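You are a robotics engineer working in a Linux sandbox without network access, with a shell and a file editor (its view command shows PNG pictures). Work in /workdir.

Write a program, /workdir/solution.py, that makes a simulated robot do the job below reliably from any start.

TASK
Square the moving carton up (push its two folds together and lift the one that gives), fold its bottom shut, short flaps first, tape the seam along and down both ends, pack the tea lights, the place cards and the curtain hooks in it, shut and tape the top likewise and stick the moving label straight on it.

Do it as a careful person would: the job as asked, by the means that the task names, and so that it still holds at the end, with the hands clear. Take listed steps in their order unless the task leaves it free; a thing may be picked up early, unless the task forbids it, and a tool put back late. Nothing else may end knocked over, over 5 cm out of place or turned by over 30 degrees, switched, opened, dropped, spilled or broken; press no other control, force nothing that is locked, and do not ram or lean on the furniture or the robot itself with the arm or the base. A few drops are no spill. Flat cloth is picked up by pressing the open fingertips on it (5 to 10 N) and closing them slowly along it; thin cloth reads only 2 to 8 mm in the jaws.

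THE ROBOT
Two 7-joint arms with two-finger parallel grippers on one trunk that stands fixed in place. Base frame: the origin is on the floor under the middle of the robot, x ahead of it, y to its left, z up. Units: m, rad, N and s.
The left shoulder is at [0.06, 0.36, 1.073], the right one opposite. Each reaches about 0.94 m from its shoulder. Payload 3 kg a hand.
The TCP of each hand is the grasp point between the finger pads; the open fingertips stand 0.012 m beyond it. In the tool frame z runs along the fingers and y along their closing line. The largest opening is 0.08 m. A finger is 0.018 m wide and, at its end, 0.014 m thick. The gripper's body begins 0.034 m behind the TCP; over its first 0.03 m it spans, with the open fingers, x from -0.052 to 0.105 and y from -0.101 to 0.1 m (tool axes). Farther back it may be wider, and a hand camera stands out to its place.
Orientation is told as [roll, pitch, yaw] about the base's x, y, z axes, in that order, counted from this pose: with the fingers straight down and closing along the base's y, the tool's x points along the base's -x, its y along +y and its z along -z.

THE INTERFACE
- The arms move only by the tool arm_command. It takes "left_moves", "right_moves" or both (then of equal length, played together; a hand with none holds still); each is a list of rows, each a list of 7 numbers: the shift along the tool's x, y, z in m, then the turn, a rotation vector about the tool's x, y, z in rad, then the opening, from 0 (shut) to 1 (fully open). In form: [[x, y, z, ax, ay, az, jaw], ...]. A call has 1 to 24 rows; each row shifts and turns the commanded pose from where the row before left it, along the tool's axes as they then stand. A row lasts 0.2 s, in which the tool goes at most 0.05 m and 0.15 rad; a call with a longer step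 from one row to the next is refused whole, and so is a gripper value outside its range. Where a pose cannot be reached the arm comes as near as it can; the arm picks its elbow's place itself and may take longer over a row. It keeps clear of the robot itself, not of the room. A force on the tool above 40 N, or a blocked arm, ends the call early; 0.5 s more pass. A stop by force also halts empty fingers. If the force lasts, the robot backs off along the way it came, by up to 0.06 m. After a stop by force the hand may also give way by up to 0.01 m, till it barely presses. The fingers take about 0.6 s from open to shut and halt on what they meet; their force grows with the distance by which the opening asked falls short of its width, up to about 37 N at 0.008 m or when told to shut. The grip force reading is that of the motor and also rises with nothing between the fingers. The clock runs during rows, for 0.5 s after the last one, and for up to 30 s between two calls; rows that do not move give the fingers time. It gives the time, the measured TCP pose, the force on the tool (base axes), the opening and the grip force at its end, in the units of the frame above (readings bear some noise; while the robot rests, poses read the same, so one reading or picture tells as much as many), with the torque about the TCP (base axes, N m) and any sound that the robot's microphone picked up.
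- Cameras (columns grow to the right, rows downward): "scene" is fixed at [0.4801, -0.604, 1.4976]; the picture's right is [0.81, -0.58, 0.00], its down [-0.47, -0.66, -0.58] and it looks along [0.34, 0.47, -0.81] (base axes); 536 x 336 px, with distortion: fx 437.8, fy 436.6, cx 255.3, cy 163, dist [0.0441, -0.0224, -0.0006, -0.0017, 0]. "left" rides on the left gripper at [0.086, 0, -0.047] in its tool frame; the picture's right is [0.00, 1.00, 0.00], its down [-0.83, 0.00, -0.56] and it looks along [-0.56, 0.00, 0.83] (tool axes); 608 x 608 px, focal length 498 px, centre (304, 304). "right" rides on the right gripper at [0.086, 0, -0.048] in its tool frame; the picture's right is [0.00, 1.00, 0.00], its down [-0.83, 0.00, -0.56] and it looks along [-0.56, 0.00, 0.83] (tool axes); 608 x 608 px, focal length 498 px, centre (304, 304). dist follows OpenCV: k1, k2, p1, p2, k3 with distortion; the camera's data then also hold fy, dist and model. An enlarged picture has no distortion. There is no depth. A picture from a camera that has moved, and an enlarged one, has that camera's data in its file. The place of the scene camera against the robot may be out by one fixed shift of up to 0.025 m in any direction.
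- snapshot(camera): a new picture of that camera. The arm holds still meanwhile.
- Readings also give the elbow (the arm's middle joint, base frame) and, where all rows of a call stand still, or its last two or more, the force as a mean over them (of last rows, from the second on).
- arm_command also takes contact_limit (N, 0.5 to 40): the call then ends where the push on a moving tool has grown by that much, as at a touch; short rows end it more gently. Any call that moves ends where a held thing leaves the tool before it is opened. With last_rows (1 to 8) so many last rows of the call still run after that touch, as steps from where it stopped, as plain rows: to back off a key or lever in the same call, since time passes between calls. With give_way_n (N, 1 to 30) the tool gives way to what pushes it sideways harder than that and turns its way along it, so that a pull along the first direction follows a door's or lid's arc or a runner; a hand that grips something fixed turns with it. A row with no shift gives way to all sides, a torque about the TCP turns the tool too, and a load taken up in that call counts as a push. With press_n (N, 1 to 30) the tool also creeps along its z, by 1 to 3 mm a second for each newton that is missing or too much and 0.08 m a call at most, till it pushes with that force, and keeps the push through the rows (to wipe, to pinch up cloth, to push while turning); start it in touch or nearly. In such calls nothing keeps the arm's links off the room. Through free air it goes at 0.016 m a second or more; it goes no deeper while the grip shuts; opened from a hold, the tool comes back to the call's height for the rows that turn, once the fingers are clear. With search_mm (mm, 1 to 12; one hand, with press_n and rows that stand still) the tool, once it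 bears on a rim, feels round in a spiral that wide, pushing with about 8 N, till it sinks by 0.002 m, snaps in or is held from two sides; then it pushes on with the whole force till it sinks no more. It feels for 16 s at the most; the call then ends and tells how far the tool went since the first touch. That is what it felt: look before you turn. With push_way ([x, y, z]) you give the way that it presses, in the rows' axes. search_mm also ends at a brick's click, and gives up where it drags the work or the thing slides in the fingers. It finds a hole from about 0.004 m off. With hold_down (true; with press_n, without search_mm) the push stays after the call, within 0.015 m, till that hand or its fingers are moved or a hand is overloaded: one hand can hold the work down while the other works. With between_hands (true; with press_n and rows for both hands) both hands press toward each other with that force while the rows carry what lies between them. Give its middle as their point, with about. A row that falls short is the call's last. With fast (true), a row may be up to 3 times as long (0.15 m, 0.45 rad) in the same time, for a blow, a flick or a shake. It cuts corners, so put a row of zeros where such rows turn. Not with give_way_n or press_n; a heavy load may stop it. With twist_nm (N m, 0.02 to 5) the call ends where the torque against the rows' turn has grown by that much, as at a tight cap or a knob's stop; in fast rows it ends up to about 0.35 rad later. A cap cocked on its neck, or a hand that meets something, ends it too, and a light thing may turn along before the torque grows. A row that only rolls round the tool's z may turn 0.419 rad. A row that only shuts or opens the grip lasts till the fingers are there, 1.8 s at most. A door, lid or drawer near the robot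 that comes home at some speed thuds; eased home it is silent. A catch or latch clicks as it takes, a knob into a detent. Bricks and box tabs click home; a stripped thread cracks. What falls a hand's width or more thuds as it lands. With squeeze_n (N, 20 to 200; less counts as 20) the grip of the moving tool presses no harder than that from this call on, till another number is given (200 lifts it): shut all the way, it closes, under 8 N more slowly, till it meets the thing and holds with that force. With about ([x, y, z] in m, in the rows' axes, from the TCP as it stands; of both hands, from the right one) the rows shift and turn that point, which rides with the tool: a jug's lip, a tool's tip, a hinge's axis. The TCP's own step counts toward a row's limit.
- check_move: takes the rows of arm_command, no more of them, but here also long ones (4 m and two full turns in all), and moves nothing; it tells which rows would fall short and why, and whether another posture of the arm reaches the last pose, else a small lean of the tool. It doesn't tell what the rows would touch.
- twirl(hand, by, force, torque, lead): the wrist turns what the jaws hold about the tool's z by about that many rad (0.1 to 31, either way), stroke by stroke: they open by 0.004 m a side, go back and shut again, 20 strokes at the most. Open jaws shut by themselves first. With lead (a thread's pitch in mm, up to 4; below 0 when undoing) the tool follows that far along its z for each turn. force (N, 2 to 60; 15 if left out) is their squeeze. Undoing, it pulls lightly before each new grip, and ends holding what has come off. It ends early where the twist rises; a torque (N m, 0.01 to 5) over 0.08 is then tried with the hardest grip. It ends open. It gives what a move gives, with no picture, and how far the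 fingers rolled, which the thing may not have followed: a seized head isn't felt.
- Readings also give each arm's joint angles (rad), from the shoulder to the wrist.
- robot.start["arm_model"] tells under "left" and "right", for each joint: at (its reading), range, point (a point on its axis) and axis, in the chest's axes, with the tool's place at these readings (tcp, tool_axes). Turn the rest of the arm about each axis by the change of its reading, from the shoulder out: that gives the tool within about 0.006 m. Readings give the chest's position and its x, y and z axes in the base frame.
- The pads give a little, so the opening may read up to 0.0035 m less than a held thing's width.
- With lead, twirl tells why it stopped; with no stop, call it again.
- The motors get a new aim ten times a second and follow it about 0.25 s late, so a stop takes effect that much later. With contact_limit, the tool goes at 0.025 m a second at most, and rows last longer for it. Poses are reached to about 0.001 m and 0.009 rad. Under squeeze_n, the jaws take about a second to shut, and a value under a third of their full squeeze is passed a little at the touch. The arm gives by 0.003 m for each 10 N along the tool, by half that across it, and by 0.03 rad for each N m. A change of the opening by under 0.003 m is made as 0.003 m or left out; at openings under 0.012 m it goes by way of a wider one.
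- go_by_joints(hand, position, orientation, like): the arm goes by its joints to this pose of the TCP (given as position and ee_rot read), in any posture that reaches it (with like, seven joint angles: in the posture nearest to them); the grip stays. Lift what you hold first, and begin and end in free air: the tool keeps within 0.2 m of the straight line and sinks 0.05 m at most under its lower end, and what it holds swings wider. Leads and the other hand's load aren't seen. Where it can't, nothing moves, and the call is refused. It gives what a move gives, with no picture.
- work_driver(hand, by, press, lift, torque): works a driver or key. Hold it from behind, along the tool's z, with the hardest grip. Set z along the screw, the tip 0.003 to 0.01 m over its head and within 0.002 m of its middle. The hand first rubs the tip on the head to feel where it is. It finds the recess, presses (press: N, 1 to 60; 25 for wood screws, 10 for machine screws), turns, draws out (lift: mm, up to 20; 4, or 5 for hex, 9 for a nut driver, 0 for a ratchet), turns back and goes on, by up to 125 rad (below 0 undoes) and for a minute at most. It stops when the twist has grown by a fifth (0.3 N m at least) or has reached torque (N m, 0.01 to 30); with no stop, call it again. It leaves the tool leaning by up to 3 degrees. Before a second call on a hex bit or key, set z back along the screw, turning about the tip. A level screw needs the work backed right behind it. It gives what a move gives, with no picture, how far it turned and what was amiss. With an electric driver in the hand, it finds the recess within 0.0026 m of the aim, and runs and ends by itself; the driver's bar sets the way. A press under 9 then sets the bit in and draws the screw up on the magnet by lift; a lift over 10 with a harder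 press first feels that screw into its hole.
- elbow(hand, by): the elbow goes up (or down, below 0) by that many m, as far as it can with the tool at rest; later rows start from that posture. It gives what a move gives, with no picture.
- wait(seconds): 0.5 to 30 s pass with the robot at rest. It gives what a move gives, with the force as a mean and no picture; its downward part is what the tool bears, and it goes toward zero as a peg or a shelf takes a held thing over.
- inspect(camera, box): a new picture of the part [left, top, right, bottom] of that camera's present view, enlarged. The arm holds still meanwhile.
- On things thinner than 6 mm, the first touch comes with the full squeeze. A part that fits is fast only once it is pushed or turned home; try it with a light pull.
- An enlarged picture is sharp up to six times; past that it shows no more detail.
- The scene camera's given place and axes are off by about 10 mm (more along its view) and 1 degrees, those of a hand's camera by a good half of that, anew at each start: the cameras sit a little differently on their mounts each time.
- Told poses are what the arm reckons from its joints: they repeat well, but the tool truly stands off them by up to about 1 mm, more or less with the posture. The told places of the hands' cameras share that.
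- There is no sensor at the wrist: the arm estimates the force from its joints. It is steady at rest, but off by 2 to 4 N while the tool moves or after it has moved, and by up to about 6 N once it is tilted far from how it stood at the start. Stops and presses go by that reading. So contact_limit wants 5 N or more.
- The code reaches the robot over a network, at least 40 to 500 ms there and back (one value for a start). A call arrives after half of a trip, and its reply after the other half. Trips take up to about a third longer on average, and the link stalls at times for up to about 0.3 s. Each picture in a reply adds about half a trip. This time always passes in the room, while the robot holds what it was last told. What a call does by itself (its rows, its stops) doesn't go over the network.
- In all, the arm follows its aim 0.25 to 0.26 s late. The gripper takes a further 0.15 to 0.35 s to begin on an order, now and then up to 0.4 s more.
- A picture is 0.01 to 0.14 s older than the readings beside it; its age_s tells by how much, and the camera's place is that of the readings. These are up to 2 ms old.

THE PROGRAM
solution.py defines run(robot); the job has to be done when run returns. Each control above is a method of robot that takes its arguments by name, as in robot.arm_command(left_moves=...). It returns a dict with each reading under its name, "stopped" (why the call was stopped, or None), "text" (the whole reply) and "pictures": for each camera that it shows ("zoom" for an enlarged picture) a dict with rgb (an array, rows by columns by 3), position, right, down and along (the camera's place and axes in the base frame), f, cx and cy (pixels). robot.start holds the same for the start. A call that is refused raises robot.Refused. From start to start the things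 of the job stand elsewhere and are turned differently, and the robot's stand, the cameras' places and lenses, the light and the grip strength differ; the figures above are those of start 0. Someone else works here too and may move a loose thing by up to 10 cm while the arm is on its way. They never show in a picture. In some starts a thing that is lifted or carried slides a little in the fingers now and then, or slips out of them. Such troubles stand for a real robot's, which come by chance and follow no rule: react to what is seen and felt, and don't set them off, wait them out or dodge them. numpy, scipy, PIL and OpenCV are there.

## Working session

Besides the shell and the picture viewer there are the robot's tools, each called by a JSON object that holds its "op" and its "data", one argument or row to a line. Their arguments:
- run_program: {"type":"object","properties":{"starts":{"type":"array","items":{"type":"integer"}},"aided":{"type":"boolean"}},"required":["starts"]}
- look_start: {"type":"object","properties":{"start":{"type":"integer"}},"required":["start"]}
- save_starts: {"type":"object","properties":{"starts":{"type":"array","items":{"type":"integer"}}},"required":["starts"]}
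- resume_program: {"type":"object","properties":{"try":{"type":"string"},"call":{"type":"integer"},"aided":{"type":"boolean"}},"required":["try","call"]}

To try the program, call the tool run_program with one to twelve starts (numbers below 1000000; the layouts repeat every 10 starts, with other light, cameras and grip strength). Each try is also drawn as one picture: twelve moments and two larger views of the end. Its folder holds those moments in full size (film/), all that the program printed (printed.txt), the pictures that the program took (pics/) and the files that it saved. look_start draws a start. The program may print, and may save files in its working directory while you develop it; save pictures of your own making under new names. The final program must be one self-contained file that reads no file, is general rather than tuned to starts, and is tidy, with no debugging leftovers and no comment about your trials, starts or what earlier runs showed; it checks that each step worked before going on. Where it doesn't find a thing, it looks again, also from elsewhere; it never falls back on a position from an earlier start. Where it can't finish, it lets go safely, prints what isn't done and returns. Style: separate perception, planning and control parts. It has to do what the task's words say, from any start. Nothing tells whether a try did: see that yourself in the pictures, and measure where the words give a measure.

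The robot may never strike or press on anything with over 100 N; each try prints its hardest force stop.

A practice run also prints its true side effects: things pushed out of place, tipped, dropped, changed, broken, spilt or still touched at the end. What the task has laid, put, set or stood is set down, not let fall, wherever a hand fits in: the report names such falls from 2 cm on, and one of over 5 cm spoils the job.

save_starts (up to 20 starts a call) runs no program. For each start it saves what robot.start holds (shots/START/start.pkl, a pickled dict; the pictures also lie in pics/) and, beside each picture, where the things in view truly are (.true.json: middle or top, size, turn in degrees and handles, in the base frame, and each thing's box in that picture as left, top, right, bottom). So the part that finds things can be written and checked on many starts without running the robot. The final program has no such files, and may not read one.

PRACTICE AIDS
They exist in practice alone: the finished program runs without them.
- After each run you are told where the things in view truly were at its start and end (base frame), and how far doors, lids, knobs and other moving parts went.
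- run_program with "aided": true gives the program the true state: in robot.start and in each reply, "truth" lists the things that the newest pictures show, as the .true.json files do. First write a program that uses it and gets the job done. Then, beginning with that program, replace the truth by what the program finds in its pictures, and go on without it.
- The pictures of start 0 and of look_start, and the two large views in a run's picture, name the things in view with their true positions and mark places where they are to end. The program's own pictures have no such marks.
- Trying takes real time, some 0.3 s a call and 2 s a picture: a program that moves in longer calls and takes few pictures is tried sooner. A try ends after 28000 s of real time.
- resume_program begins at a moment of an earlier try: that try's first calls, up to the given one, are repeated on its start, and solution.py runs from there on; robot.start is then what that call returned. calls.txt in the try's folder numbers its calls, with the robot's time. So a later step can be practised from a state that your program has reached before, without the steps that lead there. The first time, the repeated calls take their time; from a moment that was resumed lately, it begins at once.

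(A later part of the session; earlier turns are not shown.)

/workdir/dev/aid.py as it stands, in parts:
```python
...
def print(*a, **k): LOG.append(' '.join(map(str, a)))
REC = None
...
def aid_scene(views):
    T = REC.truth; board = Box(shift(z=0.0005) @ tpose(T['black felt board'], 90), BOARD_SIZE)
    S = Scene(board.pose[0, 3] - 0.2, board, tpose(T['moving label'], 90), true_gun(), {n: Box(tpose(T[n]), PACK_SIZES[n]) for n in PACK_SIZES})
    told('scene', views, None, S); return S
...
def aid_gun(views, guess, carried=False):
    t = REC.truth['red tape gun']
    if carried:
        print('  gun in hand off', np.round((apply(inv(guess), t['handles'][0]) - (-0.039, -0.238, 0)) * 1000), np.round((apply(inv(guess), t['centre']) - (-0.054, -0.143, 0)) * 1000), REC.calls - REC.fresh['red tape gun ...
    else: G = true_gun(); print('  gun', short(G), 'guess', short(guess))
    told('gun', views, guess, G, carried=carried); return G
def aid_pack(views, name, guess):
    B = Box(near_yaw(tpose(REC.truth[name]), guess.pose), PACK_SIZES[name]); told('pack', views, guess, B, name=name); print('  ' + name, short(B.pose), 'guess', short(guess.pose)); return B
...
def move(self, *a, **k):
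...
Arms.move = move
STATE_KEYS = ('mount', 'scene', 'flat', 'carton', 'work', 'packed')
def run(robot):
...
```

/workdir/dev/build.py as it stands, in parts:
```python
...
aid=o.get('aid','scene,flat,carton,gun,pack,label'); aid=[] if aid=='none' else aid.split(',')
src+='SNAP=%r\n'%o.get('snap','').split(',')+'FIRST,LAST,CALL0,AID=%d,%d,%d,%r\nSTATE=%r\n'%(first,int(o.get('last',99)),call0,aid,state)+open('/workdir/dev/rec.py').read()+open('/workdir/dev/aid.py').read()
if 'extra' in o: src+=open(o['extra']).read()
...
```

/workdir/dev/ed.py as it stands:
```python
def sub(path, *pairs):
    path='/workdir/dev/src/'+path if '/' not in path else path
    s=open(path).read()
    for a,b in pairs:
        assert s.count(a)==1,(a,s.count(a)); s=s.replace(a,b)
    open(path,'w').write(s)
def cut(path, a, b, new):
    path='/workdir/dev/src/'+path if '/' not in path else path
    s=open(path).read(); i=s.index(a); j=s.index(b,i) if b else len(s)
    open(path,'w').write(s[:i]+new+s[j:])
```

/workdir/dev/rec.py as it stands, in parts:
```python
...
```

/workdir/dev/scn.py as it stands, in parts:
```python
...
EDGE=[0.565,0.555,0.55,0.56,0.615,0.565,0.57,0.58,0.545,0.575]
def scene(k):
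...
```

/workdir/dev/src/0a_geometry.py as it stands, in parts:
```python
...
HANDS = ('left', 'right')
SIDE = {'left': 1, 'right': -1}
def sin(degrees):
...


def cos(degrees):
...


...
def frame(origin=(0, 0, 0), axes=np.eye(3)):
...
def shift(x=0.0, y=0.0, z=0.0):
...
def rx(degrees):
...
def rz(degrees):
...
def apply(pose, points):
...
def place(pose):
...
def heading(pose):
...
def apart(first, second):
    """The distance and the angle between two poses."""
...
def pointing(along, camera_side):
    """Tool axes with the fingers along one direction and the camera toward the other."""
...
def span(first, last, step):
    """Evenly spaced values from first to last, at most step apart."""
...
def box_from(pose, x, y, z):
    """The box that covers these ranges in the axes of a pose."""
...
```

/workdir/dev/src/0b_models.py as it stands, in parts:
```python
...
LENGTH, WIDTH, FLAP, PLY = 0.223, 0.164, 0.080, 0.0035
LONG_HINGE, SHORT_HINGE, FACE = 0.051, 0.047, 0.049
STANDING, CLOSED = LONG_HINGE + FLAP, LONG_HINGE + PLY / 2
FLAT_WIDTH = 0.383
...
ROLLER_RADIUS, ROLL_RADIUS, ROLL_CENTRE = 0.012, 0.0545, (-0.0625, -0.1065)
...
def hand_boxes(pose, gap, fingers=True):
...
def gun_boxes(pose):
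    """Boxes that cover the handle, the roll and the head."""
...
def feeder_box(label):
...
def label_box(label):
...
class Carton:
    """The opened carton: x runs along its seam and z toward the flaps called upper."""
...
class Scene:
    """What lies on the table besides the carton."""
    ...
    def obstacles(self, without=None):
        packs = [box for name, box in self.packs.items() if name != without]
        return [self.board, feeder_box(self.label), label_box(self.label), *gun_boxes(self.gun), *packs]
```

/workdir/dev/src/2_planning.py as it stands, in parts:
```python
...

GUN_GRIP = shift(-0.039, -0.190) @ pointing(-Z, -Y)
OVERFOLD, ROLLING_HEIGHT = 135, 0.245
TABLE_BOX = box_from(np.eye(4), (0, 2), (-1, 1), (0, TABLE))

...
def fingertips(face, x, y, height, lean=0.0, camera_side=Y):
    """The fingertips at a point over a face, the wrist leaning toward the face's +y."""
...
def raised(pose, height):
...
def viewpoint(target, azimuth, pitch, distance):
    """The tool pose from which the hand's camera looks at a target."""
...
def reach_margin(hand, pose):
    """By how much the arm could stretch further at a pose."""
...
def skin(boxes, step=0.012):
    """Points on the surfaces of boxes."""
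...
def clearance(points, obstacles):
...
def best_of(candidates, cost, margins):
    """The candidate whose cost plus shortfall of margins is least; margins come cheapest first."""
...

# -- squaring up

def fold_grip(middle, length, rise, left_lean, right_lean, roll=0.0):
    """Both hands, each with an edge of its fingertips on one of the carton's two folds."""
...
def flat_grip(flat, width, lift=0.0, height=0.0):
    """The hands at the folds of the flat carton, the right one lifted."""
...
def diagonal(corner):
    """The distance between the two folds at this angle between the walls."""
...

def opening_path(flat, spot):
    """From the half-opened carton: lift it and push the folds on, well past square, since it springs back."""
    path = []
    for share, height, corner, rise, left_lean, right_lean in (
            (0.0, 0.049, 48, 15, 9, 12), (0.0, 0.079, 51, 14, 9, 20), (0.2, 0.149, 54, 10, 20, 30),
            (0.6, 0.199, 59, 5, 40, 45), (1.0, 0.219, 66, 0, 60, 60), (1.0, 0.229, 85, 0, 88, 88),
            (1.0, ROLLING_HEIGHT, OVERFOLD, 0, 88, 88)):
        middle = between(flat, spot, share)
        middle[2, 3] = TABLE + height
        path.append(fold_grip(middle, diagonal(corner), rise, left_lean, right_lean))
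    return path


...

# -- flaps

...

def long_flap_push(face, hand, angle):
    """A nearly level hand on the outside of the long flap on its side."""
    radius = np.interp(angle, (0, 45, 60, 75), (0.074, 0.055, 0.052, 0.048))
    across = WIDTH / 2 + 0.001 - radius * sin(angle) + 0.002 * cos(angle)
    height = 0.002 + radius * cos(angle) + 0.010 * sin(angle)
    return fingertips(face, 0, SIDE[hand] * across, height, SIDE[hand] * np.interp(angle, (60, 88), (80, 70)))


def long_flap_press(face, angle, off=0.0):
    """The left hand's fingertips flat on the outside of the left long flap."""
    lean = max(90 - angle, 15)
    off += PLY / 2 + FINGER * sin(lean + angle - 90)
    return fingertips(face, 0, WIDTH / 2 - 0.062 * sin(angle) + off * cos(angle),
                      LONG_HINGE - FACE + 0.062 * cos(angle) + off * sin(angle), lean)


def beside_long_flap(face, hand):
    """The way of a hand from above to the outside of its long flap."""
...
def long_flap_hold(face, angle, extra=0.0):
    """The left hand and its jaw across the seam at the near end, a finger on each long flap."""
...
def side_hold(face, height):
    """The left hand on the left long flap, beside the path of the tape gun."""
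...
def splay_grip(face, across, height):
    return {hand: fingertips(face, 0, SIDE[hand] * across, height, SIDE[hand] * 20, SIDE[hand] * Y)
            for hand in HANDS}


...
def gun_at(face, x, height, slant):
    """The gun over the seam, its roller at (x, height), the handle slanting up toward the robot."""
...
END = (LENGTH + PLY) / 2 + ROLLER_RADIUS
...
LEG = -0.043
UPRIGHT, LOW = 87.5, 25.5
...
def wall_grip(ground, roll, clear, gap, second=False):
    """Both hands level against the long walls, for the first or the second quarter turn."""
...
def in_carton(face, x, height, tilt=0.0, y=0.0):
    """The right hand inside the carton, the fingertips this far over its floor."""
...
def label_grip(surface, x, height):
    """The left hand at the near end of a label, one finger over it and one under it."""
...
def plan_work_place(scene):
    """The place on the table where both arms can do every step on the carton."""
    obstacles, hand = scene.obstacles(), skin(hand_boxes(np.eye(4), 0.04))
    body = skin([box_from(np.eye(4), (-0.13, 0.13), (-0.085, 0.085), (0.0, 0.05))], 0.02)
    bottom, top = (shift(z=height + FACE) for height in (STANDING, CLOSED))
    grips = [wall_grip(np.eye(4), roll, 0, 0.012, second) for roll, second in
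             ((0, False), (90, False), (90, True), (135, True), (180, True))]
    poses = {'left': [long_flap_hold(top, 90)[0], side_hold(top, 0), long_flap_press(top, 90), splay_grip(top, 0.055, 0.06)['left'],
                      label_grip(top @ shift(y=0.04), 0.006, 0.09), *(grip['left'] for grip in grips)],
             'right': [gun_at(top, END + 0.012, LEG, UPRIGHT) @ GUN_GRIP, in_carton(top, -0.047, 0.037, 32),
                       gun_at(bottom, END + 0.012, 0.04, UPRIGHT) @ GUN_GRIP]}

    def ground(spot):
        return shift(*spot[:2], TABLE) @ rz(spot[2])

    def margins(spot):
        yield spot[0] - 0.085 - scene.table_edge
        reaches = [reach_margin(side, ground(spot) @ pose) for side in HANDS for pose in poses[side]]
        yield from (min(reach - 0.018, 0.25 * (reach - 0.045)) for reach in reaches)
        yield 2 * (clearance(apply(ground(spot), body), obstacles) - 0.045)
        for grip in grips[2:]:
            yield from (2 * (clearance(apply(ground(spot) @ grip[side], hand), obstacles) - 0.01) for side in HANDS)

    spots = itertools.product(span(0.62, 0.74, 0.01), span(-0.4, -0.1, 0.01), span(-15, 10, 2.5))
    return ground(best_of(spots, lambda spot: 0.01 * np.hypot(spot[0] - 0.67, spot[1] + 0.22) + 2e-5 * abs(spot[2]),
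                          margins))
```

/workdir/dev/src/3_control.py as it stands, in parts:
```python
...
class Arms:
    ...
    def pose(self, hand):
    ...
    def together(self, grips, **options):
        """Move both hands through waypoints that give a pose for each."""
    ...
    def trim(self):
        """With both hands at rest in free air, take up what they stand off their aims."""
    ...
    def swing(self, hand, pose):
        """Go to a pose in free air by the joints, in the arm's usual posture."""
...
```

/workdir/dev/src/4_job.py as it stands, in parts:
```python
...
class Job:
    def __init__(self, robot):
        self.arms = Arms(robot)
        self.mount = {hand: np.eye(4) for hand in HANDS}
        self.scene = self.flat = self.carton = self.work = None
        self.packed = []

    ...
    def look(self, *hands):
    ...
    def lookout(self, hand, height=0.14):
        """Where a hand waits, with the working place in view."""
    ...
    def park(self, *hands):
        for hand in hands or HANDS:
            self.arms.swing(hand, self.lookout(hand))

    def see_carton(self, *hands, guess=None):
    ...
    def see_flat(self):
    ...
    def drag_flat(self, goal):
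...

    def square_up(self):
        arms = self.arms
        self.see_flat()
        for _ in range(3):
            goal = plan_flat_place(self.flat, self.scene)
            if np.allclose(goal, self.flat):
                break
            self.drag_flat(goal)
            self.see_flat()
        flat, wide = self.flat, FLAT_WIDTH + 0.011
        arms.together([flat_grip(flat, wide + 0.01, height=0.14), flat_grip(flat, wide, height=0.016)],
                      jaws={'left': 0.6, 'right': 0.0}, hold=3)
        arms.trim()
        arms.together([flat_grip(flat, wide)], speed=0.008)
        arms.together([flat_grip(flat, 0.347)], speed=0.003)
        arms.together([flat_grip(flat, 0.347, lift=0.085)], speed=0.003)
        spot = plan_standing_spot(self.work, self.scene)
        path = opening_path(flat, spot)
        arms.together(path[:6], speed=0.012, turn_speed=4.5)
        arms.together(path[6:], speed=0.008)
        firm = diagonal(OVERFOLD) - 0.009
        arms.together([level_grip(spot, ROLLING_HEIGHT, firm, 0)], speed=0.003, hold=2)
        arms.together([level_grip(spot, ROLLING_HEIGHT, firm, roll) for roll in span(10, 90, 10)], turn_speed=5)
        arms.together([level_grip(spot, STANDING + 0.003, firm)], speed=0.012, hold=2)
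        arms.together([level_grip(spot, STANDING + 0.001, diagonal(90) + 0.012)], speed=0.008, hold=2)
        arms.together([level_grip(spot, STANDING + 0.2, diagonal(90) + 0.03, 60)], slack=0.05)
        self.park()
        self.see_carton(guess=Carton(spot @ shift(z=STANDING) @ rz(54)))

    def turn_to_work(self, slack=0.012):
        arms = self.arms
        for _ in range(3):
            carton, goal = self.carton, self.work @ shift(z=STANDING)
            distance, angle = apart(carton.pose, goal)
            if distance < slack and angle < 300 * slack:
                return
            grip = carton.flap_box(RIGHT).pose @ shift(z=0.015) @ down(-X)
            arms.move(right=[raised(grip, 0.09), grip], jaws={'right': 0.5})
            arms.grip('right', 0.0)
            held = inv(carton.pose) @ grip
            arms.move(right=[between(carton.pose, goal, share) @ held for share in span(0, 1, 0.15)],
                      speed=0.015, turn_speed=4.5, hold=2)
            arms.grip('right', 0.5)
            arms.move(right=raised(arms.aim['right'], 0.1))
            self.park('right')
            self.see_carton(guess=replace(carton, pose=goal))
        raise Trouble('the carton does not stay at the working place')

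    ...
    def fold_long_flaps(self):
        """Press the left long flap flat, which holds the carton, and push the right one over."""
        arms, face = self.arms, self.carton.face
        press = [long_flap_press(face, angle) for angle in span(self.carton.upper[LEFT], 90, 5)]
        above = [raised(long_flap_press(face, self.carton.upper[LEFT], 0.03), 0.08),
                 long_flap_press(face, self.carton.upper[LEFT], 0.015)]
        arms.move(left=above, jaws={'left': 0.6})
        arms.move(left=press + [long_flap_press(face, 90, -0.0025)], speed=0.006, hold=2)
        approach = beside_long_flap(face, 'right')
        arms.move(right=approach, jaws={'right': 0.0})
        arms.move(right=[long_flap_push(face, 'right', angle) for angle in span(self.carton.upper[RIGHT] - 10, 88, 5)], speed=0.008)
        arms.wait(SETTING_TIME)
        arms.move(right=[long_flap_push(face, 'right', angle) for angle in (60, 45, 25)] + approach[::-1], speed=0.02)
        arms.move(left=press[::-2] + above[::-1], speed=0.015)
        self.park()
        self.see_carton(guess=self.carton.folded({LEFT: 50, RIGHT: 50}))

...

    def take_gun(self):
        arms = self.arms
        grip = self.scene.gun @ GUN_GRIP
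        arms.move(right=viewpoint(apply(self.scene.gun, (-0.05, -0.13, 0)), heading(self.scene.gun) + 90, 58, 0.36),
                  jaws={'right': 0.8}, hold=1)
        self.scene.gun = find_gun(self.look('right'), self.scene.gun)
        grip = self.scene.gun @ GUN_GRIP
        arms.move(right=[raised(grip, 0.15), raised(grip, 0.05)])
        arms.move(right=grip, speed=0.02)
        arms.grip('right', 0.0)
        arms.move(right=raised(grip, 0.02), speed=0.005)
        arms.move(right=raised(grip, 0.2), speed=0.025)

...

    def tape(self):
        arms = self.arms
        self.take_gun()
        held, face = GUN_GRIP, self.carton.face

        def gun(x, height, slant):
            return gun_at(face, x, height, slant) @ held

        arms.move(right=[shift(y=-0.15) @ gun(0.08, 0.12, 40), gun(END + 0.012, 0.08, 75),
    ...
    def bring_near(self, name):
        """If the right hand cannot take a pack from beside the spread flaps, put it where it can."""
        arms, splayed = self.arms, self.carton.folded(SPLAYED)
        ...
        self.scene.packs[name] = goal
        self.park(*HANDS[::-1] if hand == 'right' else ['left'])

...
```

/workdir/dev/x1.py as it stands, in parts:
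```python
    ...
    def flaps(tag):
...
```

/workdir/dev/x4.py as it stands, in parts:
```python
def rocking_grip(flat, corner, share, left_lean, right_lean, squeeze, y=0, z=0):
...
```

View /workdir/v/a.png

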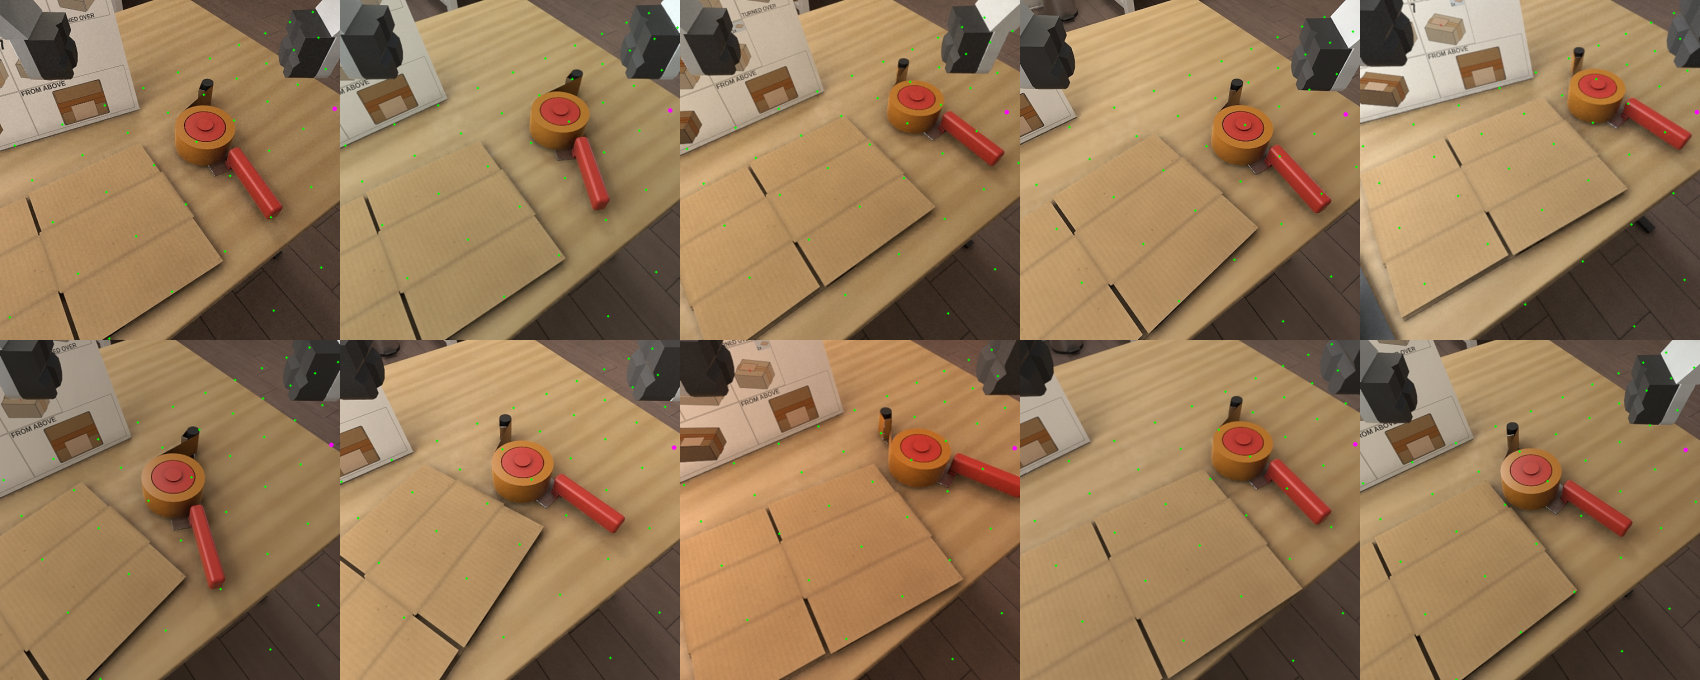

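```bash
cd /workdir; cat > dev/t14.py <<'E'
exec(open('dev/scn.py').read())
for k in (4,2,7,0):
    S,F=scene(k); S.table_edge=EDGE[k]; S.gun=shift(y=-0.3)@S.gun
    W=plan_work_place(S); print(k,place(W),round(heading(W)))
    top_=W@shift(z=CLOSED+FACE); bot=W@shift(z=STANDING+FACE)
    for nm,f in (('top',top_),('bot',bot)):
      P=dict(hold=long_flap_hold(f,90)[0],hold42=long_flap_hold(f,42)[0],side=side_hold(f,0),press=long_flap_press(f,90),press5=long_flap_press(f@shift(-0.05),90),splay=splay_grip(f,0.055,0.06)['left'],label=label_grip(f@shift(y=0.04),0.006,0.09),push=long_flap_push(f,'left',75))
      print('   ',nm,{n:round(1000*reach_margin('left',p)) for n,p in P.items()})
    print('   ',[round(1000*reach_margin('left',wall_grip(W,r,0,0,s)['left'])) for r,s in ((0, False), (90, False), (90, True), (135, True), (180, True))])
    print('   ',[round(1000*reach_margin('right',p)) for p in (gun_at(top_, END + 0.012, LEG, UPRIGHT) @ GUN_GRIP, in_carton(top_, -0.047, 0.037, 32),gun_at(bot, END + 0.012, 0.04, UPRIGHT) @ GUN_GRIP)])
E
python3 dev/t14.py; cat dev/ik.py | head -60; grep -v '^   #' runs/071_start34/log.txt | tail -8 | cut -c1-150; grep '^   #' runs/071_start38/log.txt | cut -c1-110 | head -100
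```

```text
4 [ 0.67 -0.27  0.74] 2
    top {'hold': 28, 'hold42': 29, 'side': 38, 'press': -16, 'press5': 19, 'splay': 21, 'label': 40, 'push': 64}
    bot {'hold': 28, 'hold42': 24, 'side': 38, 'press': -17, 'press5': 18, 'splay': 14, 'label': 36, 'push': 77}
    [146, 64, 122, 106, 43]
    [6, 111, 7]
2 [ 0.64 -0.23  0.74] -7
    top {'hold': 99, 'hold42': 101, 'side': 71, 'press': 24, 'press5': 65, 'splay': 51, 'label': 99, 'push': 82}
    bot {'hold': 100, 'hold42': 96, 'side': 70, 'press': 22, 'press5': 63, 'splay': 44, 'label': 95, 'push': 95}
    [165, 62, 132, 116, 44]
    [76, 152, 77]
7 [ 0.66 -0.23  0.74] -5
    top {'hold': 82, 'hold42': 84, 'side': 59, 'press': 11, 'press5': 51, 'splay': 40, 'label': 84, 'push': 73}
    bot {'hold': 83, 'hold42': 79, 'side': 59, 'press': 9, 'press5': 50, 'splay': 33, 'label': 80, 'push': 86}
    [156, 57, 125, 109, 38]
    [48, 128, 48]
0 [ 0.65 -0.19  0.74] -2
    top {'hold': 115, 'hold42': 117, 'side': 96, 'press': 47, 'press5': 87, 'splay': 77, 'label': 118, 'push': 109}
    bot {'hold': 116, 'hold42': 111, 'side': 95, 'press': 45, 'press5': 85, 'splay': 69, 'label': 114, 'push': 123}
    [192, 94, 161, 145, 74]
    [52, 130, 53]
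import math
exec(open('/workdir/dev/t10.py').read().split("_best=")[0]); exec(open('/workdir/dev/kin.py').read())
_s=pickle.load(open('/workdir/shots/0/start.pkl','rb')); K={h:Kin(_s['arm_model'][h],np.array([0,0,1.073])) for h in HANDS}
def nat(h,M):
    S=[q for q in K[h].all(M[:3,3],M[:3,:3],n=24) if K[h].fk(q)[2][3][2]>1.05 and q[1]>-1.2 and abs(q[0])<1.6]
    if not S: return 'none'
    mar=lambda q:np.minimum(q-K[h].lo,K[h].hi-q).min()
    q=max(S,key=mar); return '%s lim %.2f elbow %s n=%d'%(np.round(q,1),mar(q),np.round(K[h].fk(q)[2][3],2),len(S))
  carton (0.675 -0.270 0.871|3) off [5 0] corner 97 [0, 0, 0, 0] tilt 90
== 3 fold the bottom shut (call 78, 144 s)
  carton (0.682 -0.283 0.871|3) off [  7 -14] corner 88 [0, 58, 0, -1] tilt 90
  carton (0.678 -0.289 0.871|4) off [-4 -5] corner 91 [58, 58, 0, -1] tilt 90
  carton (0.667 -0.300 0.871|7) off [-12 -10] corner 92 [92, 93, 0, -3] tilt 90
  carton (0.663 -0.318 0.871|6) off [ -6 -18] corner 92 [88, 83, 37, -1] tilt 90
  carton (0.672 -0.270 0.871|3) off [2 0] corner 92 [87, 83, 36, -1] tilt 90
FAILED Trouble('the left hand fell short by 0.024 m and 6 degrees') [('fold_flaps', 1031), ('fold_long_flaps', 1013), ('move', 1310)] [ 0.7  1.3 -0.  
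   #21 drag_flat:926  r F[ 3 -1  7] e[0 0 0] 
   #22 drag_flat:928  r F[ 5 -3  7] e[0 0 0] 
   #28 drag_flat:926  r F[-1  0  8] e[0 0 0] 
   #29 drag_flat:928  r F[ 3 -4  7] e[0 0 0] 
   #36 square_up:942  | p17 c[ 0.694 -0.202  0.742] y-95 t0 w[2, 2] tea [0.635, 0.021] 
   #38 square_up:945  | p18 c[ 0.694 -0.202  0.742] y-95 t0 w[2, 2] tea [0.635, 0.021] 
   #40 square_up:946  l F[-1 29  5] e[ 5 15  0] r F[ -2 -31   1] e[ -1 -17   3] | p19 c[ 0.694 -0.203  0.742] 
   #43 square_up:947  r F[ 0 -6  0] e[ 0 -4  2] | p20 c[ 0.69  -0.216  0.743] y-95 t0 w[33, 33] tea [0.635, 0.
   #46 square_up:950  | p21 c[ 0.629 -0.228  0.904] y-90 t34 w[84, 84] tea [0.635, 0.021] 
   #48 square_up:951  l F[-4  8 -2] e[ 0  1 -1] r F[ 2 -9  0] e[-1 -3  1] | p22 c[ 0.63  -0.275  0.901] y-90 t
   #50 square_up:953  l F[-5 16 -1] e[ 2  5 -1] r F[  2 -17  -1] e[ 0 -8  0] | p23 c[ 0.631 -0.276  0.9  ] y-9
   #52 square_up:954  l F[-6 16 -1] e[ 3  5 -2] r F[  3 -15   1] e[-1 -7  1] | p24 c[ 0.557 -0.273  0.992] y-1
   #54 square_up:955  l F[-4 16 -2] e[ 3  6 -2] r F[  3 -15   2] e[ 0 -7  0] | p25 c[ 0.557 -0.273  0.881] y-1
   #56 square_up:956  l F[-6  3  1] e[-1  0  0] | p26 c[ 0.565 -0.244  0.871] y-129 t90 w[100, 100] tea [0.635
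   #58 square_up:957  | p27 c[ 0.565 -0.244  0.871] y-129 t90 w[100, 100] tea [0.635, 0.03] 
   #74 crease:985  r F[2 0 6] e[ 1 -1  1] 
   #88 tuck_short_flaps:995  r F[-1 -1  7] e[0 0 2] 
   #91 tuck_short_flaps:999  l F[-4  4  9] e[0 1 4] 
   #108 fold_long_flaps:1013  l F[-2  0  7] e[ 0 -1  4] 
   #109 fold_long_flaps:1015  l F[-2  1  7] e[0 0 4] 
   #111 fold_long_flaps:1016  l F[-2  1  6] e[0 0 4] r F[ 2 -3  6] e[0 0 2] 
   #113 fold_long_flaps:1018  l F[-2  1  6] e[0 0 4] 
   #131 tape:1073  l F[-1 -2 11] e[ 0 -1  8] 
   #132 tape:1075  l F[-1 -2 11] e[ 0 -1  8] 
   #133 tape:1076  l F[-3 -1 11] e[-1 -1  8] r F[ 9 -5 -3] e[1 0 0] rip
   #135 tape:1077  l F[-1 -2 11] e[ 0 -1  8] r F[ 4 -3  5] e[0 0 3] rip rip,
   #136 tape:1078  r F[ 4 -3  5] e[1 0 3] 
   #140 tape:1082  l F[-6  0 12] e[ 0 -1  9] 
   #141 tape:1084  l F[-5  0 12] e[ 0 -1  9] r F[ 4 -3  5] e[ 0 -1  3] rip
   #142 tape:1084  l F[-5  0 12] e[ 0 -1  9] r F[ 4 -4  5] e[0 0 2] rip rip,
   #144 tape:1084  l F[-5  0 12] e[ 0 -1  9] rip rip,
   #145 tape:1084  l F[-5  0 12] e[ 0 -1  9] rip rip,
   #146 tape:1084  l F[-5  0 12] e[ 0 -1  9] 
   #147 tape:1084  l F[-5  0 12] e[ 0 -1  9] 
   #148 tape:1084  l F[ 1 -2 11] e[ 2 -1  9] rip
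   #149 tape:1084  l F[ 1 -2 11] e[ 3 -1  9] rip
   #150 tape:1085  l F[ 0 -1 12] e[ 3 -1  9] snap
   #163 turn_over:1100  l F[-5 14  2] e[ 1  5 -1] r F[  2 -15   2] e[ 0 -6  0] 
   #164 turn_over:1101  l F[-4 13 -1] e[ 2  6 -2] r F[  2 -15   1] e[ 0 -6 -1] 
   #166 turn_over:1102  l F[-2 12  8] e[3 6 2] r F[  2 -14   5] e[ 0 -6  0] 
   #168 turn_over:1105  l F[-5  4  0] e[0 0 0] 
   #169 turn_over:1106  l F[-8 18  3] e[2 7 0] r F[  0 -16   4] e[ 1 -6  1] 
   #170 turn_over:1107  l F[-7 13  1] e[ 0  5 -2] r F[  4 -13   0] e[ 1 -7  0] 
   #171 turn_over:1108  l F[-6 11  8] e[1 4 3] r F[  4 -15   3] e[ 2 -8  1] 
   #265 tuck_short_flaps:995  r F[2 0 7] e[0 0 1] 
   #269 tuck_short_flaps:999  l F[-6  4  6] e[1 2 2] 
   #278 fold_long_flaps:1013  l F[-2  2  7] e[0 0 3] 
   #279 fold_long_flaps:1015  l F[-2  1  7] e[0 0 3] 
   #281 fold_long_flaps:1016  r F[ 2 -2  8] e[0 0 2] 
   #301 tape:1073  l F[-1  1  8] e[0 0 7] 
   #302 tape:1075  l F[-1  1  9] e[0 0 7] 
   #303 tape:1076  l F[-1  1  8] e[0 0 7] r F[ 7 -4 -3] e[2 0 1] rip
   #305 tape:1077  l F[0 1 8] e[0 0 7] r F[ 5 -4  5] e[1 1 2] rip rip,
   #306 tape:1078  r F[ 4 -4  5] e[1 0 2] 
   #310 tape:1082  l F[-7  1 12] e[ 0 -1  8] r F[ 4 -4  5] e[0 0 2] 
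   #311 tape:1084  l F[-7  3 12] e[ 0 -1  8] r F[ 4 -3  3] e[1 0 2] rip
   #312 tape:1084  l F[-7  3 12] e[ 0 -1  8] rip rip,
   #314 tape:1084  l F[-7  3 13] e[ 0 -1  8] rip rip,
   #315 tape:1084  l F[-6  3 12] e[ 1 -1  8] rip rip,
   #316 tape:1084  l F[-6  3 12] e[ 1 -1  8] 
   #317 tape:1084  l F[-6  2 12] e[ 1 -1  8] 
   #318 tape:1084  l F[ 0 -1 10] e[ 3 -1  8] r F[-6 -4 -2] e[-2  1  0] rip
   #319 tape:1084  l F[ 1 -3 11] e[ 3 -1  8] r F[-6 -3 -1] e[-2  0  0] rip
   #320 tape:1085  l F[ 0 -2 12] e[ 3 -1  8] snap
   #337 label:1194  l F[-2  0 12] e[2 0 9] 
   #345 label:1204  r F[-1 -2 10] e[0 1 4] 
   #346 label:1205  r F[-1 -2 11] e[0 1 4] 
   #347 label:1206  r F[-1 -2 11] e[0 1 4] 
   #348 label:1207  r F[-1 -2 11] e[0 1 4] 
   #351 label:1211  r F[ 0 -2 11] e[0 0 4] 
   #353 label:1211  r F[-1 -3  8] e[0 1 4] 
   #355 label:1211  r F[2 0 8] e[0 1 4] 
   #357 label:1211  r F[-1 -3 12] e[0 1 4] 
```

```bash
cd /workdir; python3 - <<'E'
exec(open('dev/ed.py').read())
sub('0b_models.py',("""        packs = [box for name, box in self.packs.items() if name != without]
        return [self.board, feeder_box(self.label), label_box(self.label), *gun_boxes(self.gun), *packs]
""","""        packs = [box for name, box in self.packs.items() if name != without]
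        gun = [] if without == 'gun' else gun_boxes(self.gun)
        return [self.board, feeder_box(self.label), label_box(self.label), *gun, *packs]
"""))
sub('2_planning.py',("GUN_GRIP = shift(-0.039, -0.190) @ pointing(-Z, -Y)\nOVERFOLD, ROLLING_HEIGHT = 135, 0.245\n",
"GUN_GRIP = shift(-0.039, -0.190) @ rx(12) @ pointing(-Z, -Y)\n"),
("def long_flap_push(face, hand, angle):","def long_flap_push(face, hand, angle):"),
("    return fingertips(face, 0, WIDTH / 2 - 0.062 * sin(angle) + off * cos(angle),\n","    return fingertips(face, -0.045, WIDTH / 2 - 0.062 * sin(angle) + off * cos(angle),\n"),
("    return fingertips(face, 0, SIDE[hand] * across, height, SIDE[hand] * np.interp(angle, (60, 88), (80, 70)))",
 "    return fingertips(face, 0, SIDE[hand] * across, height, SIDE[hand] * np.interp(angle, (60, 88), (80, 70)))"),
("    return {hand: fingertips(face, 0, SIDE[hand] * across, height, SIDE[hand] * 20, SIDE[hand] * Y)","    return {hand: fingertips(face, -0.015, SIDE[hand] * across, height, SIDE[hand] * 20, SIDE[hand] * Y)"),
("""    obstacles, hand = scene.obstacles(), skin(hand_boxes(np.eye(4), 0.04))
    body =""","""    obstacles, hand = scene.obstacles(without='gun'), skin(hand_boxes(np.eye(4), 0.04))
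    body ="""))
cut('2_planning.py','def opening_path(flat, spot):','# -- flaps','''def rocking_grip(flat, corner, share, left_lean, right_lean, squeeze, aside=0.0, height=0.0):
    """The hands at the folds of the opening carton, which rocks over its lowest corner.

    The share tells how far the line between the folds has come level.
    """
    foot = np.array([0, PINCHED / 2 - LENGTH + aside, 0.0036 + 0.002 * share + height])
    tilt = share * np.degrees(np.arcsin(WIDTH * sin(corner) / diagonal(corner)))
    left = foot + LENGTH * np.array([0, cos(tilt), sin(tilt)])
    right = foot + WIDTH * np.array([0, -cos(corner - tilt), sin(corner - tilt)])
    rise = np.degrees(np.arcsin((right[2] - left[2]) / diagonal(corner)))
    return fold_grip(flat @ frame((left + right) / 2), diagonal(corner) - squeeze, rise, left_lean, right_lean)


def opening_path(flat):
    """From the half-opened carton: push the folds on, well past square, since it springs back."""
    return [rocking_grip(flat, *station) for station in (
        (45, 0, 9, 15, 0.012), (50, 0.5, 15, 25, 0.01), (55, 1, 28, 35, 0.009), (66, 1, 40, 45, 0.008, -0.008),
        (85, 1, 50, 50, 0.003, -0.02), (95, 1, 60, 60, 0.002, -0.02), (105, 1, 88, 88, 0.002, -0.02, 0.004),
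        (105, 1, 88, 88, 0.002, -0.02, 0.009), (120, 1, 88, 88, 0.002, -0.02, 0.009),
        (OVERFOLD, 1, 88, 88, 0, -0.02, 0.009), (OVERFOLD, 1, 88, 88, FIRM, -0.02, 0.009))]


def level_grip(spot, height, length, roll=90):
    """Both hands level at the folds; at a roll of 90 degrees the carton stands on its flaps."""
    return fold_grip(spot @ shift(z=height), length, 0, 88, 88, roll)


def flat_margins(flat, scene):
    """How well the hands can open the flat carton where it lies, the gun being out of the way."""
    obstacles = scene.obstacles(without='gun')
    grips = [flat_grip(flat, width) for width in (FLAT_WIDTH + 0.011, PINCHED)]
    yield flat[0, 3] - scene.table_edge - 0.05
    yield from (reach_margin(side, grips[1][side]) - 0.018 for side in HANDS)
    yield clearance(apply(flat, SHEET), obstacles) - 0.012
    yield from (clearance(apply(grip[side], HAND), obstacles) - 0.016 for grip in grips for side in HANDS)


def plan_flat_place(flat, scene):
    """Where near its present place the flat carton can be opened; it turns only as it travels."""
    def moved(change):
        return shift(*change[:2]) @ flat @ rz(change[2])

    changes = [change for change in itertools.product(span(-0.18, 0.06, 0.01), span(-0.1, 0.14, 0.01), span(-25, 25, 5))
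               if 0.003 * abs(change[2]) <= np.hypot(*change[:2])]
    return moved(best_of(changes, lambda change: 0.03 * np.hypot(*change[:2]) + 2e-4 * abs(change[2]),
                         lambda change: flat_margins(moved(change), scene)))


def plan_standing_spot(work, scene):
    """Where the carton is set down with both hands level at its folds."""
    obstacles = scene.obstacles(without='gun')

    def spot(change):
        return shift(*change[:2]) @ frame(place(work)) @ rz(change[2])

    def margins(change):
        grips = [level_grip(spot(change), STANDING, length) for length in (diagonal(OVERFOLD), RELEASED + 0.01)]
        yield spot(change)[0, 3] - scene.table_edge - 0.07
        yield from (reach_margin(side, grip[side]) - 0.015 for side in HANDS for grip in grips)
        yield clearance(apply(spot(change), FOOTPRINT), obstacles) - 0.015
        yield from (clearance(apply(grip[side], HAND), obstacles) - 0.025 for side in HANDS for grip in grips)

    changes = itertools.product(span(-0.04, 0.04, 0.02), span(-0.16, 0.1, 0.01), span(-10, 20, 5))
    return spot(best_of(changes, lambda c: 0.02 * np.hypot(*c[:2]) + 1e-4 * abs(c[2]), margins))


def plan_gun_place(scene, flats, spot, work):
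    """Where the gun leaves room for the carton and for the right hand beside it."""
    grips = [flat_grip(flats[-1], FLAT_WIDTH + 0.02), level_grip(spot, STANDING, RELEASED + 0.01),
             *(wall_grip(work, roll, 0, 0.03, True) for roll in (90, 135, 180))]
    points = np.vstack([apply(spot, FOOTPRINT), *(apply(flat, SHEET) for flat in flats),
                        *(apply(grip['right'], HAND) for grip in grips)])

    def margins(change):
        gun = shift(*change) @ scene.gun
        yield apply(gun, (*ROLL_CENTRE, 0))[0] - scene.table_edge - 0.12
        yield from (reach_margin('right', raised(gun @ GUN_GRIP, height)) - 0.025 for height in (0, 0.2))
        yield clearance(points, gun_boxes(gun)) - 0.025

    changes = itertools.product(span(-0.06, 0, 0.02), span(-0.18, 0, 0.01))
    return shift(*best_of(changes, lambda change: 0.02 * np.hypot(*change), margins)) @ scene.gun


''')
sub('2_planning.py',("# -- squaring up\n","""HAND = skin(hand_boxes(np.eye(4), 0.048))
SHEET = skin([box_from(np.eye(4), (-STANDING, STANDING), (-FLAT_WIDTH / 2, FLAT_WIDTH / 2), (0.004, 0.004))])
FOOTPRINT = skin([box_from(np.eye(4), (-0.185, 0.185), (-0.085, 0.085), (0.004, 0.004)),
                  box_from(np.eye(4), (-0.15, 0.15), (-0.14, 0.14), (0.004, 0.004))], 0.02)


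# -- squaring up

SQUEEZED, PINCHED, FIRM, RELEASED = 0.358, 0.347, 0.009, 0.273
OVERFOLD, ROLLING_HEIGHT = 135, 0.245

"""))
cut('4_job.py','    def square_up(self):','    def turn_to_work','''    def square_up(self):
        arms = self.arms
        self.see_flat()
        goal, spot = plan_flat_place(self.flat, self.scene), plan_standing_spot(self.work, self.scene)
        aside = plan_gun_place(self.scene, [self.flat, goal], spot, self.work)
        if apart(aside, self.scene.gun)[0] > 0.005:
            self.slide_gun(aside)
            self.see_flat()
        for _ in range(3):
            if min(flat_margins(self.flat, self.scene)) > -0.007:
                break
            self.drag_flat(plan_flat_place(self.flat, self.scene))
            self.see_flat()
        flat, wide = self.flat, FLAT_WIDTH + 0.011
        arms.together([flat_grip(flat, wide + 0.01, height=0.14), flat_grip(flat, wide, height=0.016)],
                      jaws={'left': 0.6, 'right': 0.0}, hold=3)
        arms.trim()
        arms.together([flat_grip(flat, wide)], speed=0.008)
        arms.together([flat_grip(flat, SQUEEZED)], speed=0.003)
        arms.together([flat_grip(flat, PINCHED, lift=0.03), flat_grip(flat, PINCHED, lift=0.085)], speed=0.003)
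        path = opening_path(flat)
        for part in (path[:5], path[5:8], path[8:]):
            arms.together(part, speed=0.008, turn_speed=3, hold=1)
        firm = diagonal(OVERFOLD) - FIRM
        middle = flat @ shift(y=np.mean([apply(inv(flat), place(pose))[1] for pose in path[-1].values()]))
        arms.together([level_grip(middle, 0.2, firm, 0)], speed=0.008, turn_speed=3)
        arms.together([level_grip(spot, ROLLING_HEIGHT, firm, 0)], speed=0.015, turn_speed=4)
        arms.together([level_grip(spot, ROLLING_HEIGHT, firm, roll) for roll in span(10, 90, 10)], turn_speed=5)
        arms.together([level_grip(spot, STANDING + 0.003, firm)], speed=0.012, hold=2)
        arms.together([level_grip(spot, STANDING + 0.001, RELEASED)], speed=0.008, hold=2)
        arms.together([level_grip(spot, STANDING + 0.06, RELEASED + 0.01), level_grip(spot, STANDING + 0.2, RELEASED + 0.03, 60)],
                      slack=0.05)
        self.park()
        self.see_carton(guess=Carton(spot @ shift(z=STANDING) @ rz(54)))

''')
cut('4_job.py','    def take_gun(self):','    def tape(self):','''    def grasp_gun(self):
        arms = self.arms
        arms.move(right=viewpoint(apply(self.scene.gun, (-0.05, -0.13, 0)), heading(self.scene.gun) + 90, 58, 0.36),
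                  jaws={'right': 0.8}, hold=1)
        self.scene.gun = find_gun(self.look('right'), self.scene.gun)
        if self.gun_home is None:
            self.gun_home = self.scene.gun
        grip = self.scene.gun @ GUN_GRIP
        arms.move(right=[raised(grip, 0.15), raised(grip, 0.05)])
        arms.move(right=grip, speed=0.02)
        arms.grip('right', 0.0)
        return grip

    def slide_gun(self, goal):
        arms = self.arms
        grip, there = self.grasp_gun(), goal @ GUN_GRIP
        arms.move(right=[raised(grip, 0.004), raised(there, 0.004), there], speed=0.012, hold=1)
        arms.grip('right', 0.7)
        arms.move(right=raised(there, 0.22))
        self.scene.gun = goal

    def take_gun(self):
        grip = self.grasp_gun()
        self.arms.move(right=raised(grip, 0.02), speed=0.005)
        self.arms.move(right=raised(grip, 0.2), speed=0.025)

    def put_gun_back(self, held):
        arms = self.arms
        if self.packed:
            self.scene.gun = self.gun_home
        home = self.scene.gun @ held
        arms.move(right=[raised(home, 0.26), raised(home, 0.025)], speed=0.03, turn_speed=6)
        arms.move(right=raised(home, -0.002), speed=0.005, hold=2)
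        arms.grip('right', 0.7)
        arms.move(right=raised(home, 0.22))

''')
sub('4_job.py',("self.scene = self.flat = self.carton = self.work = None","self.scene = self.flat = self.carton = self.work = self.gun_home = None"),
("        for hand in hands or HANDS:\n            self.arms.swing(hand, self.lookout(hand))","        for hand in hands or HANDS[::-1]:\n            self.arms.swing(hand, self.lookout(hand))"),
("        self.park(*HANDS[::-1] if hand == 'right' else ['left'])","        self.park()"),
("        approach = beside_long_flap(face, 'right')\n        arms.move(right=approach, jaws={'right': 0.0})\n        arms.move(right=[long_flap_push(face, 'right', angle)","        face = face @ shift(-0.02)\n        approach = beside_long_flap(face, 'right')\n        arms.move(right=approach, jaws={'right': 0.0})\n        arms.move(right=[long_flap_push(face, 'right', angle)"))
sub('dev/aid.py',("STATE_KEYS = ('mount', 'scene', 'flat', 'carton', 'work', 'packed')","STATE_KEYS = ('mount', 'scene', 'flat', 'carton', 'work', 'packed', 'gun_home')"),
("REC.calls - REC.fresh['red tape gun']); G = guess","""REC.calls - REC.fresh['red tape gun'])
        mk = lambda p: guess @ shift(-0.039, -0.19 + p[1], p[2]) @ rx(p[0] * 1000) @ shift(0.039, 0.19)
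        p = least_squares(lambda p: np.r_[apply(mk(p), (-0.039, -0.238, 0)) - t['handles'][0], apply(mk(p), (-0.054, -0.143, 0)) - t['centre']], np.zeros(3)).x
        G = mk(p); print('   pitch, slide', np.round(p * 1000, 1), 'grip', REC.last['right_grasp_force'])"""),
("S = Scene(board.pose[0, 3] - 0.2,","S = Scene(board.pose[0, 3] - 0.2,"))
E
cat > dev/t15.py <<'E'
exec(open('dev/scn.py').read())
ims=[]
for k in range(10):
    S,F=scene(k); t=time.time(); W=plan_work_place(S); G=plan_flat_place(F,S); P=plan_standing_spot(W,S); A=plan_gun_place(S,[F,G],P,W)
    print(k,'%.0fs'%(time.time()-t),'now %.3f'%min(flat_margins(F,S)),'goal %.3f'%min(flat_margins(G,S)),place(G-F)[:2],round(heading(G)-heading(F)),'work',place(W)[:2],round(heading(W)),'spot',place(P)[:2],round(heading(P)),'gun',place(A-S.gun)[:2],'%.3f'%reach_margin('right',A@GUN_GRIP))
E
python3 dev/t15.py
```

```text
0 1s now -0.011 goal 0.007 [-0.01 -0.02] 0 work [ 0.66 -0.22] -5 spot [ 0.66 -0.26] 0 gun [-0.06 -0.18] 0.164
1 2s now -0.013 goal 0.002 [-0.06 -0.1 ] 0 work [ 0.67 -0.16] -5 spot [ 0.67 -0.28] 0 gun [-0.06 -0.18] 0.142
2 2s now -0.050 goal 0.000 [-0.14 -0.09] 0 work [ 0.65 -0.24] -5 spot [ 0.65 -0.36] 0 gun [-0.02 -0.18] 0.032
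3 2s now -0.024 goal 0.002 [ 0.   -0.04] 0 work [ 0.67 -0.15] -5 spot [ 0.67 -0.25] 0 gun [-0.02 -0.16] 0.125
4 4s now -0.117 goal 0.001 [-0.11 -0.03] 20 work [ 0.68 -0.27] -2 spot [ 0.68 -0.38] 5 gun [-0.06 -0.18] 0.027
5 2s now -0.022 goal 0.003 [-0.08 -0.03] 0 work [ 0.68 -0.17] -7 spot [ 0.68 -0.22] 0 gun [-0.04 -0.18] 0.184
6 2s now -0.024 goal 0.001 [-0.04 -0.02] 0 work [ 0.67 -0.17] -5 spot [ 0.67 -0.28] 0 gun [ 0.   -0.18] 0.079
7 4s now -0.053 goal 0.001 [-0.1  -0.08] 10 work [ 0.66 -0.24] -5 spot [ 0.66 -0.37] 0 gun [-0.02 -0.18] 0.036
8 1s now -0.017 goal 0.002 [-0.01  0.02] 0 work [ 0.65 -0.22] -2 spot [ 0.65 -0.31] 0 gun [-0.06 -0.18] 0.107
9 1s now -0.017 goal 0.000 [ 0.02 -0.02] 0 work [ 0.66 -0.22] -5 spot [ 0.66 -0.28] 0 gun [ 0.   -0.18] 0.086
```

```bash
cd /workdir; cat >> dev/t15.py <<'E'
    grips = [flat_grip(G, FLAT_WIDTH + 0.02), level_grip(P, STANDING, RELEASED + 0.01),*(wall_grip(W, roll, 0, 0.03, True) for roll in (90, 135, 180))]
    for dy in (0,-0.06,-0.12): print('      ',dy,[round(1000*clearance(p,gun_boxes(shift(y=dy)@S.gun))) for p in [apply(P,FOOTPRINT),apply(F,SHEET),apply(G,SHEET)]+[apply(g['right'],HAND) for g in grips]])
E
python3 dev/t15.py | cut -c1-120
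```

```text
0 1s now -0.011 goal 0.007 [-0.01 -0.02] 0 work [ 0.66 -0.22] -5 spot [ 0.66 -0.26] 0 gun [-0.06 -0.18] 0.164
       0 [50, 49, 28, -7, -9, 39, 50, 18]
       -0.06 [50, 50, 50, 34, 20, 50, 50, 33]
       -0.12 [50, 50, 50, 50, 21, 50, 50, 47]
1 2s now -0.013 goal 0.002 [-0.06 -0.1 ] 0 work [ 0.67 -0.16] -5 spot [ 0.67 -0.28] 0 gun [-0.06 -0.18] 0.142
       0 [50, 50, -4, -10, -11, 50, 50, 44]
       -0.06 [50, 50, 36, -1, 20, 50, 50, 50]
       -0.12 [50, 50, 50, 20, 20, 50, 50, 50]
2 3s now -0.050 goal 0.000 [-0.14 -0.09] 0 work [ 0.65 -0.24] -5 spot [ 0.65 -0.36] 0 gun [-0.02 -0.18] 0.032
       0 [50, 50, 18, 0, 16, 50, 50, 50]
       -0.06 [50, 50, 50, 24, 20, 50, 50, 50]
       -0.12 [50, 50, 50, 50, 21, 50, 50, 50]
3 2s now -0.024 goal 0.002 [ 0.   -0.04] 0 work [ 0.67 -0.15] -5 spot [ 0.67 -0.25] 0 gun [-0.02 -0.16] 0.125
       0 [50, 50, 16, -15, 7, 50, 50, 42]
       -0.06 [50, 50, 50, -4, 21, 50, 50, 50]
       -0.12 [50, 50, 50, 50, 22, 50, 50, 50]
4 4s now -0.117 goal 0.001 [-0.11 -0.03] 20 work [ 0.68 -0.27] -2 spot [ 0.68 -0.38] 5 gun [-0.06 -0.18] 0.027
       0 [50, 26, 33, -7, 19, 50, 50, 44]
       -0.06 [50, 50, 50, 27, 21, 50, 50, 50]
       -0.12 [50, 50, 50, 50, 22, 50, 50, 50]
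5 2s now -0.022 goal 0.003 [-0.08 -0.03] 0 work [ 0.68 -0.17] -7 spot [ 0.68 -0.22] 0 gun [-0.04 -0.18] 0.184
       0 [24, 26, 8, -10, -8, 16, 50, 16]
       -0.06 [50, 50, 48, 1, -2, 50, 50, 28]
       -0.12 [50, 50, 50, 50, 20, 50, 50, 43]
6 2s now -0.024 goal 0.001 [-0.04 -0.02] 0 work [ 0.67 -0.17] -5 spot [ 0.67 -0.28] 0 gun [ 0.   -0.18] 0.079
       0 [8, 14, 11, -14, -11, 50, 50, 30]
       -0.06 [50, 50, 50, -5, 19, 50, 50, 44]
       -0.12 [50, 50, 50, 47, 21, 50, 50, 50]
7 4s now -0.053 goal 0.001 [-0.1  -0.08] 10 work [ 0.66 -0.24] -5 spot [ 0.66 -0.37] 0 gun [-0.02 -0.18] 0.036
       0 [26, 16, -4, 0, 2, 50, 50, 32]
       -0.06 [50, 50, 18, -1, 9, 50, 50, 46]
       -0.12 [50, 50, 50, 33, 22, 50, 50, 50]
8 1s now -0.017 goal 0.002 [-0.01  0.02] 0 work [ 0.65 -0.22] -2 spot [ 0.65 -0.31] 0 gun [-0.06 -0.18] 0.107
       0 [50, 23, 42, 3, 4, 50, 50, 41]
       -0.06 [50, 50, 50, 50, 20, 50, 50, 50]
       -0.12 [50, 50, 50, 50, 21, 50, 50, 50]
9 1s now -0.017 goal 0.000 [ 0.02 -0.02] 0 work [ 0.66 -0.22] -5 spot [ 0.66 -0.28] 0 gun [ 0.   -0.18] 0.086
       0 [-4, 5, -4, -21, -10, 50, 50, 24]
       -0.06 [46, 50, 45, -5, 16, 50, 50, 32]
       -0.12 [50, 50, 50, 31, 21, 50, 50, 46]
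```

```bash
cd /workdir; python3 - <<'E'
exec(open('dev/ed.py').read())
sub('2_planning.py',("yield clearance(points, gun_boxes(gun)) - 0.025","yield clearance(points, gun_boxes(gun)) - 0.018"))
sub('4_job.py',("            self.drag_flat(plan_flat_place(self.flat, self.scene))\n","            self.drag_flat(goal)\n"))
E
sed -i '/grips = \[flat_grip/,$d' dev/t15.py; python3 dev/t15.py | cut -c1-150; python3 dev/build.py
```

```text
0 0s now -0.011 goal 0.007 [-0.01 -0.02] 0 work [ 0.66 -0.22] -5 spot [ 0.66 -0.26] 0 gun [ 0.   -0.05] 0.164
1 2s now -0.013 goal 0.002 [-0.06 -0.1 ] 0 work [ 0.67 -0.16] -5 spot [ 0.67 -0.28] 0 gun [-0.04 -0.1 ] 0.162
2 2s now -0.050 goal 0.000 [-0.14 -0.09] 0 work [ 0.65 -0.24] -5 spot [ 0.65 -0.36] 0 gun [ 0.   -0.06] 0.080
3 1s now -0.024 goal 0.002 [ 0.   -0.04] 0 work [ 0.67 -0.15] -5 spot [ 0.67 -0.25] 0 gun [ 0.   -0.09] 0.142
4 4s now -0.117 goal 0.001 [-0.11 -0.03] 20 work [ 0.68 -0.27] -2 spot [ 0.68 -0.38] 5 gun [ 0.   -0.05] 0.050
5 2s now -0.022 goal 0.003 [-0.08 -0.03] 0 work [ 0.68 -0.17] -7 spot [ 0.68 -0.22] 0 gun [ 0.   -0.09] 0.175
6 2s now -0.024 goal 0.001 [-0.04 -0.02] 0 work [ 0.67 -0.17] -5 spot [ 0.67 -0.28] 0 gun [ 0.  -0.1] 0.114
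7 4s now -0.053 goal 0.001 [-0.1  -0.08] 10 work [ 0.66 -0.24] -5 spot [ 0.66 -0.37] 0 gun [ 0.   -0.11] 0.061
8 1s now -0.017 goal 0.002 [-0.01  0.02] 0 work [ 0.65 -0.22] -2 spot [ 0.65 -0.31] 0 gun [ 0.   -0.03] 0.127
9 0s now -0.017 goal 0.000 [ 0.02 -0.02] 0 work [ 0.66 -0.22] -5 spot [ 0.66 -0.28] 0 gun [ 0.   -0.11] 0.115
```

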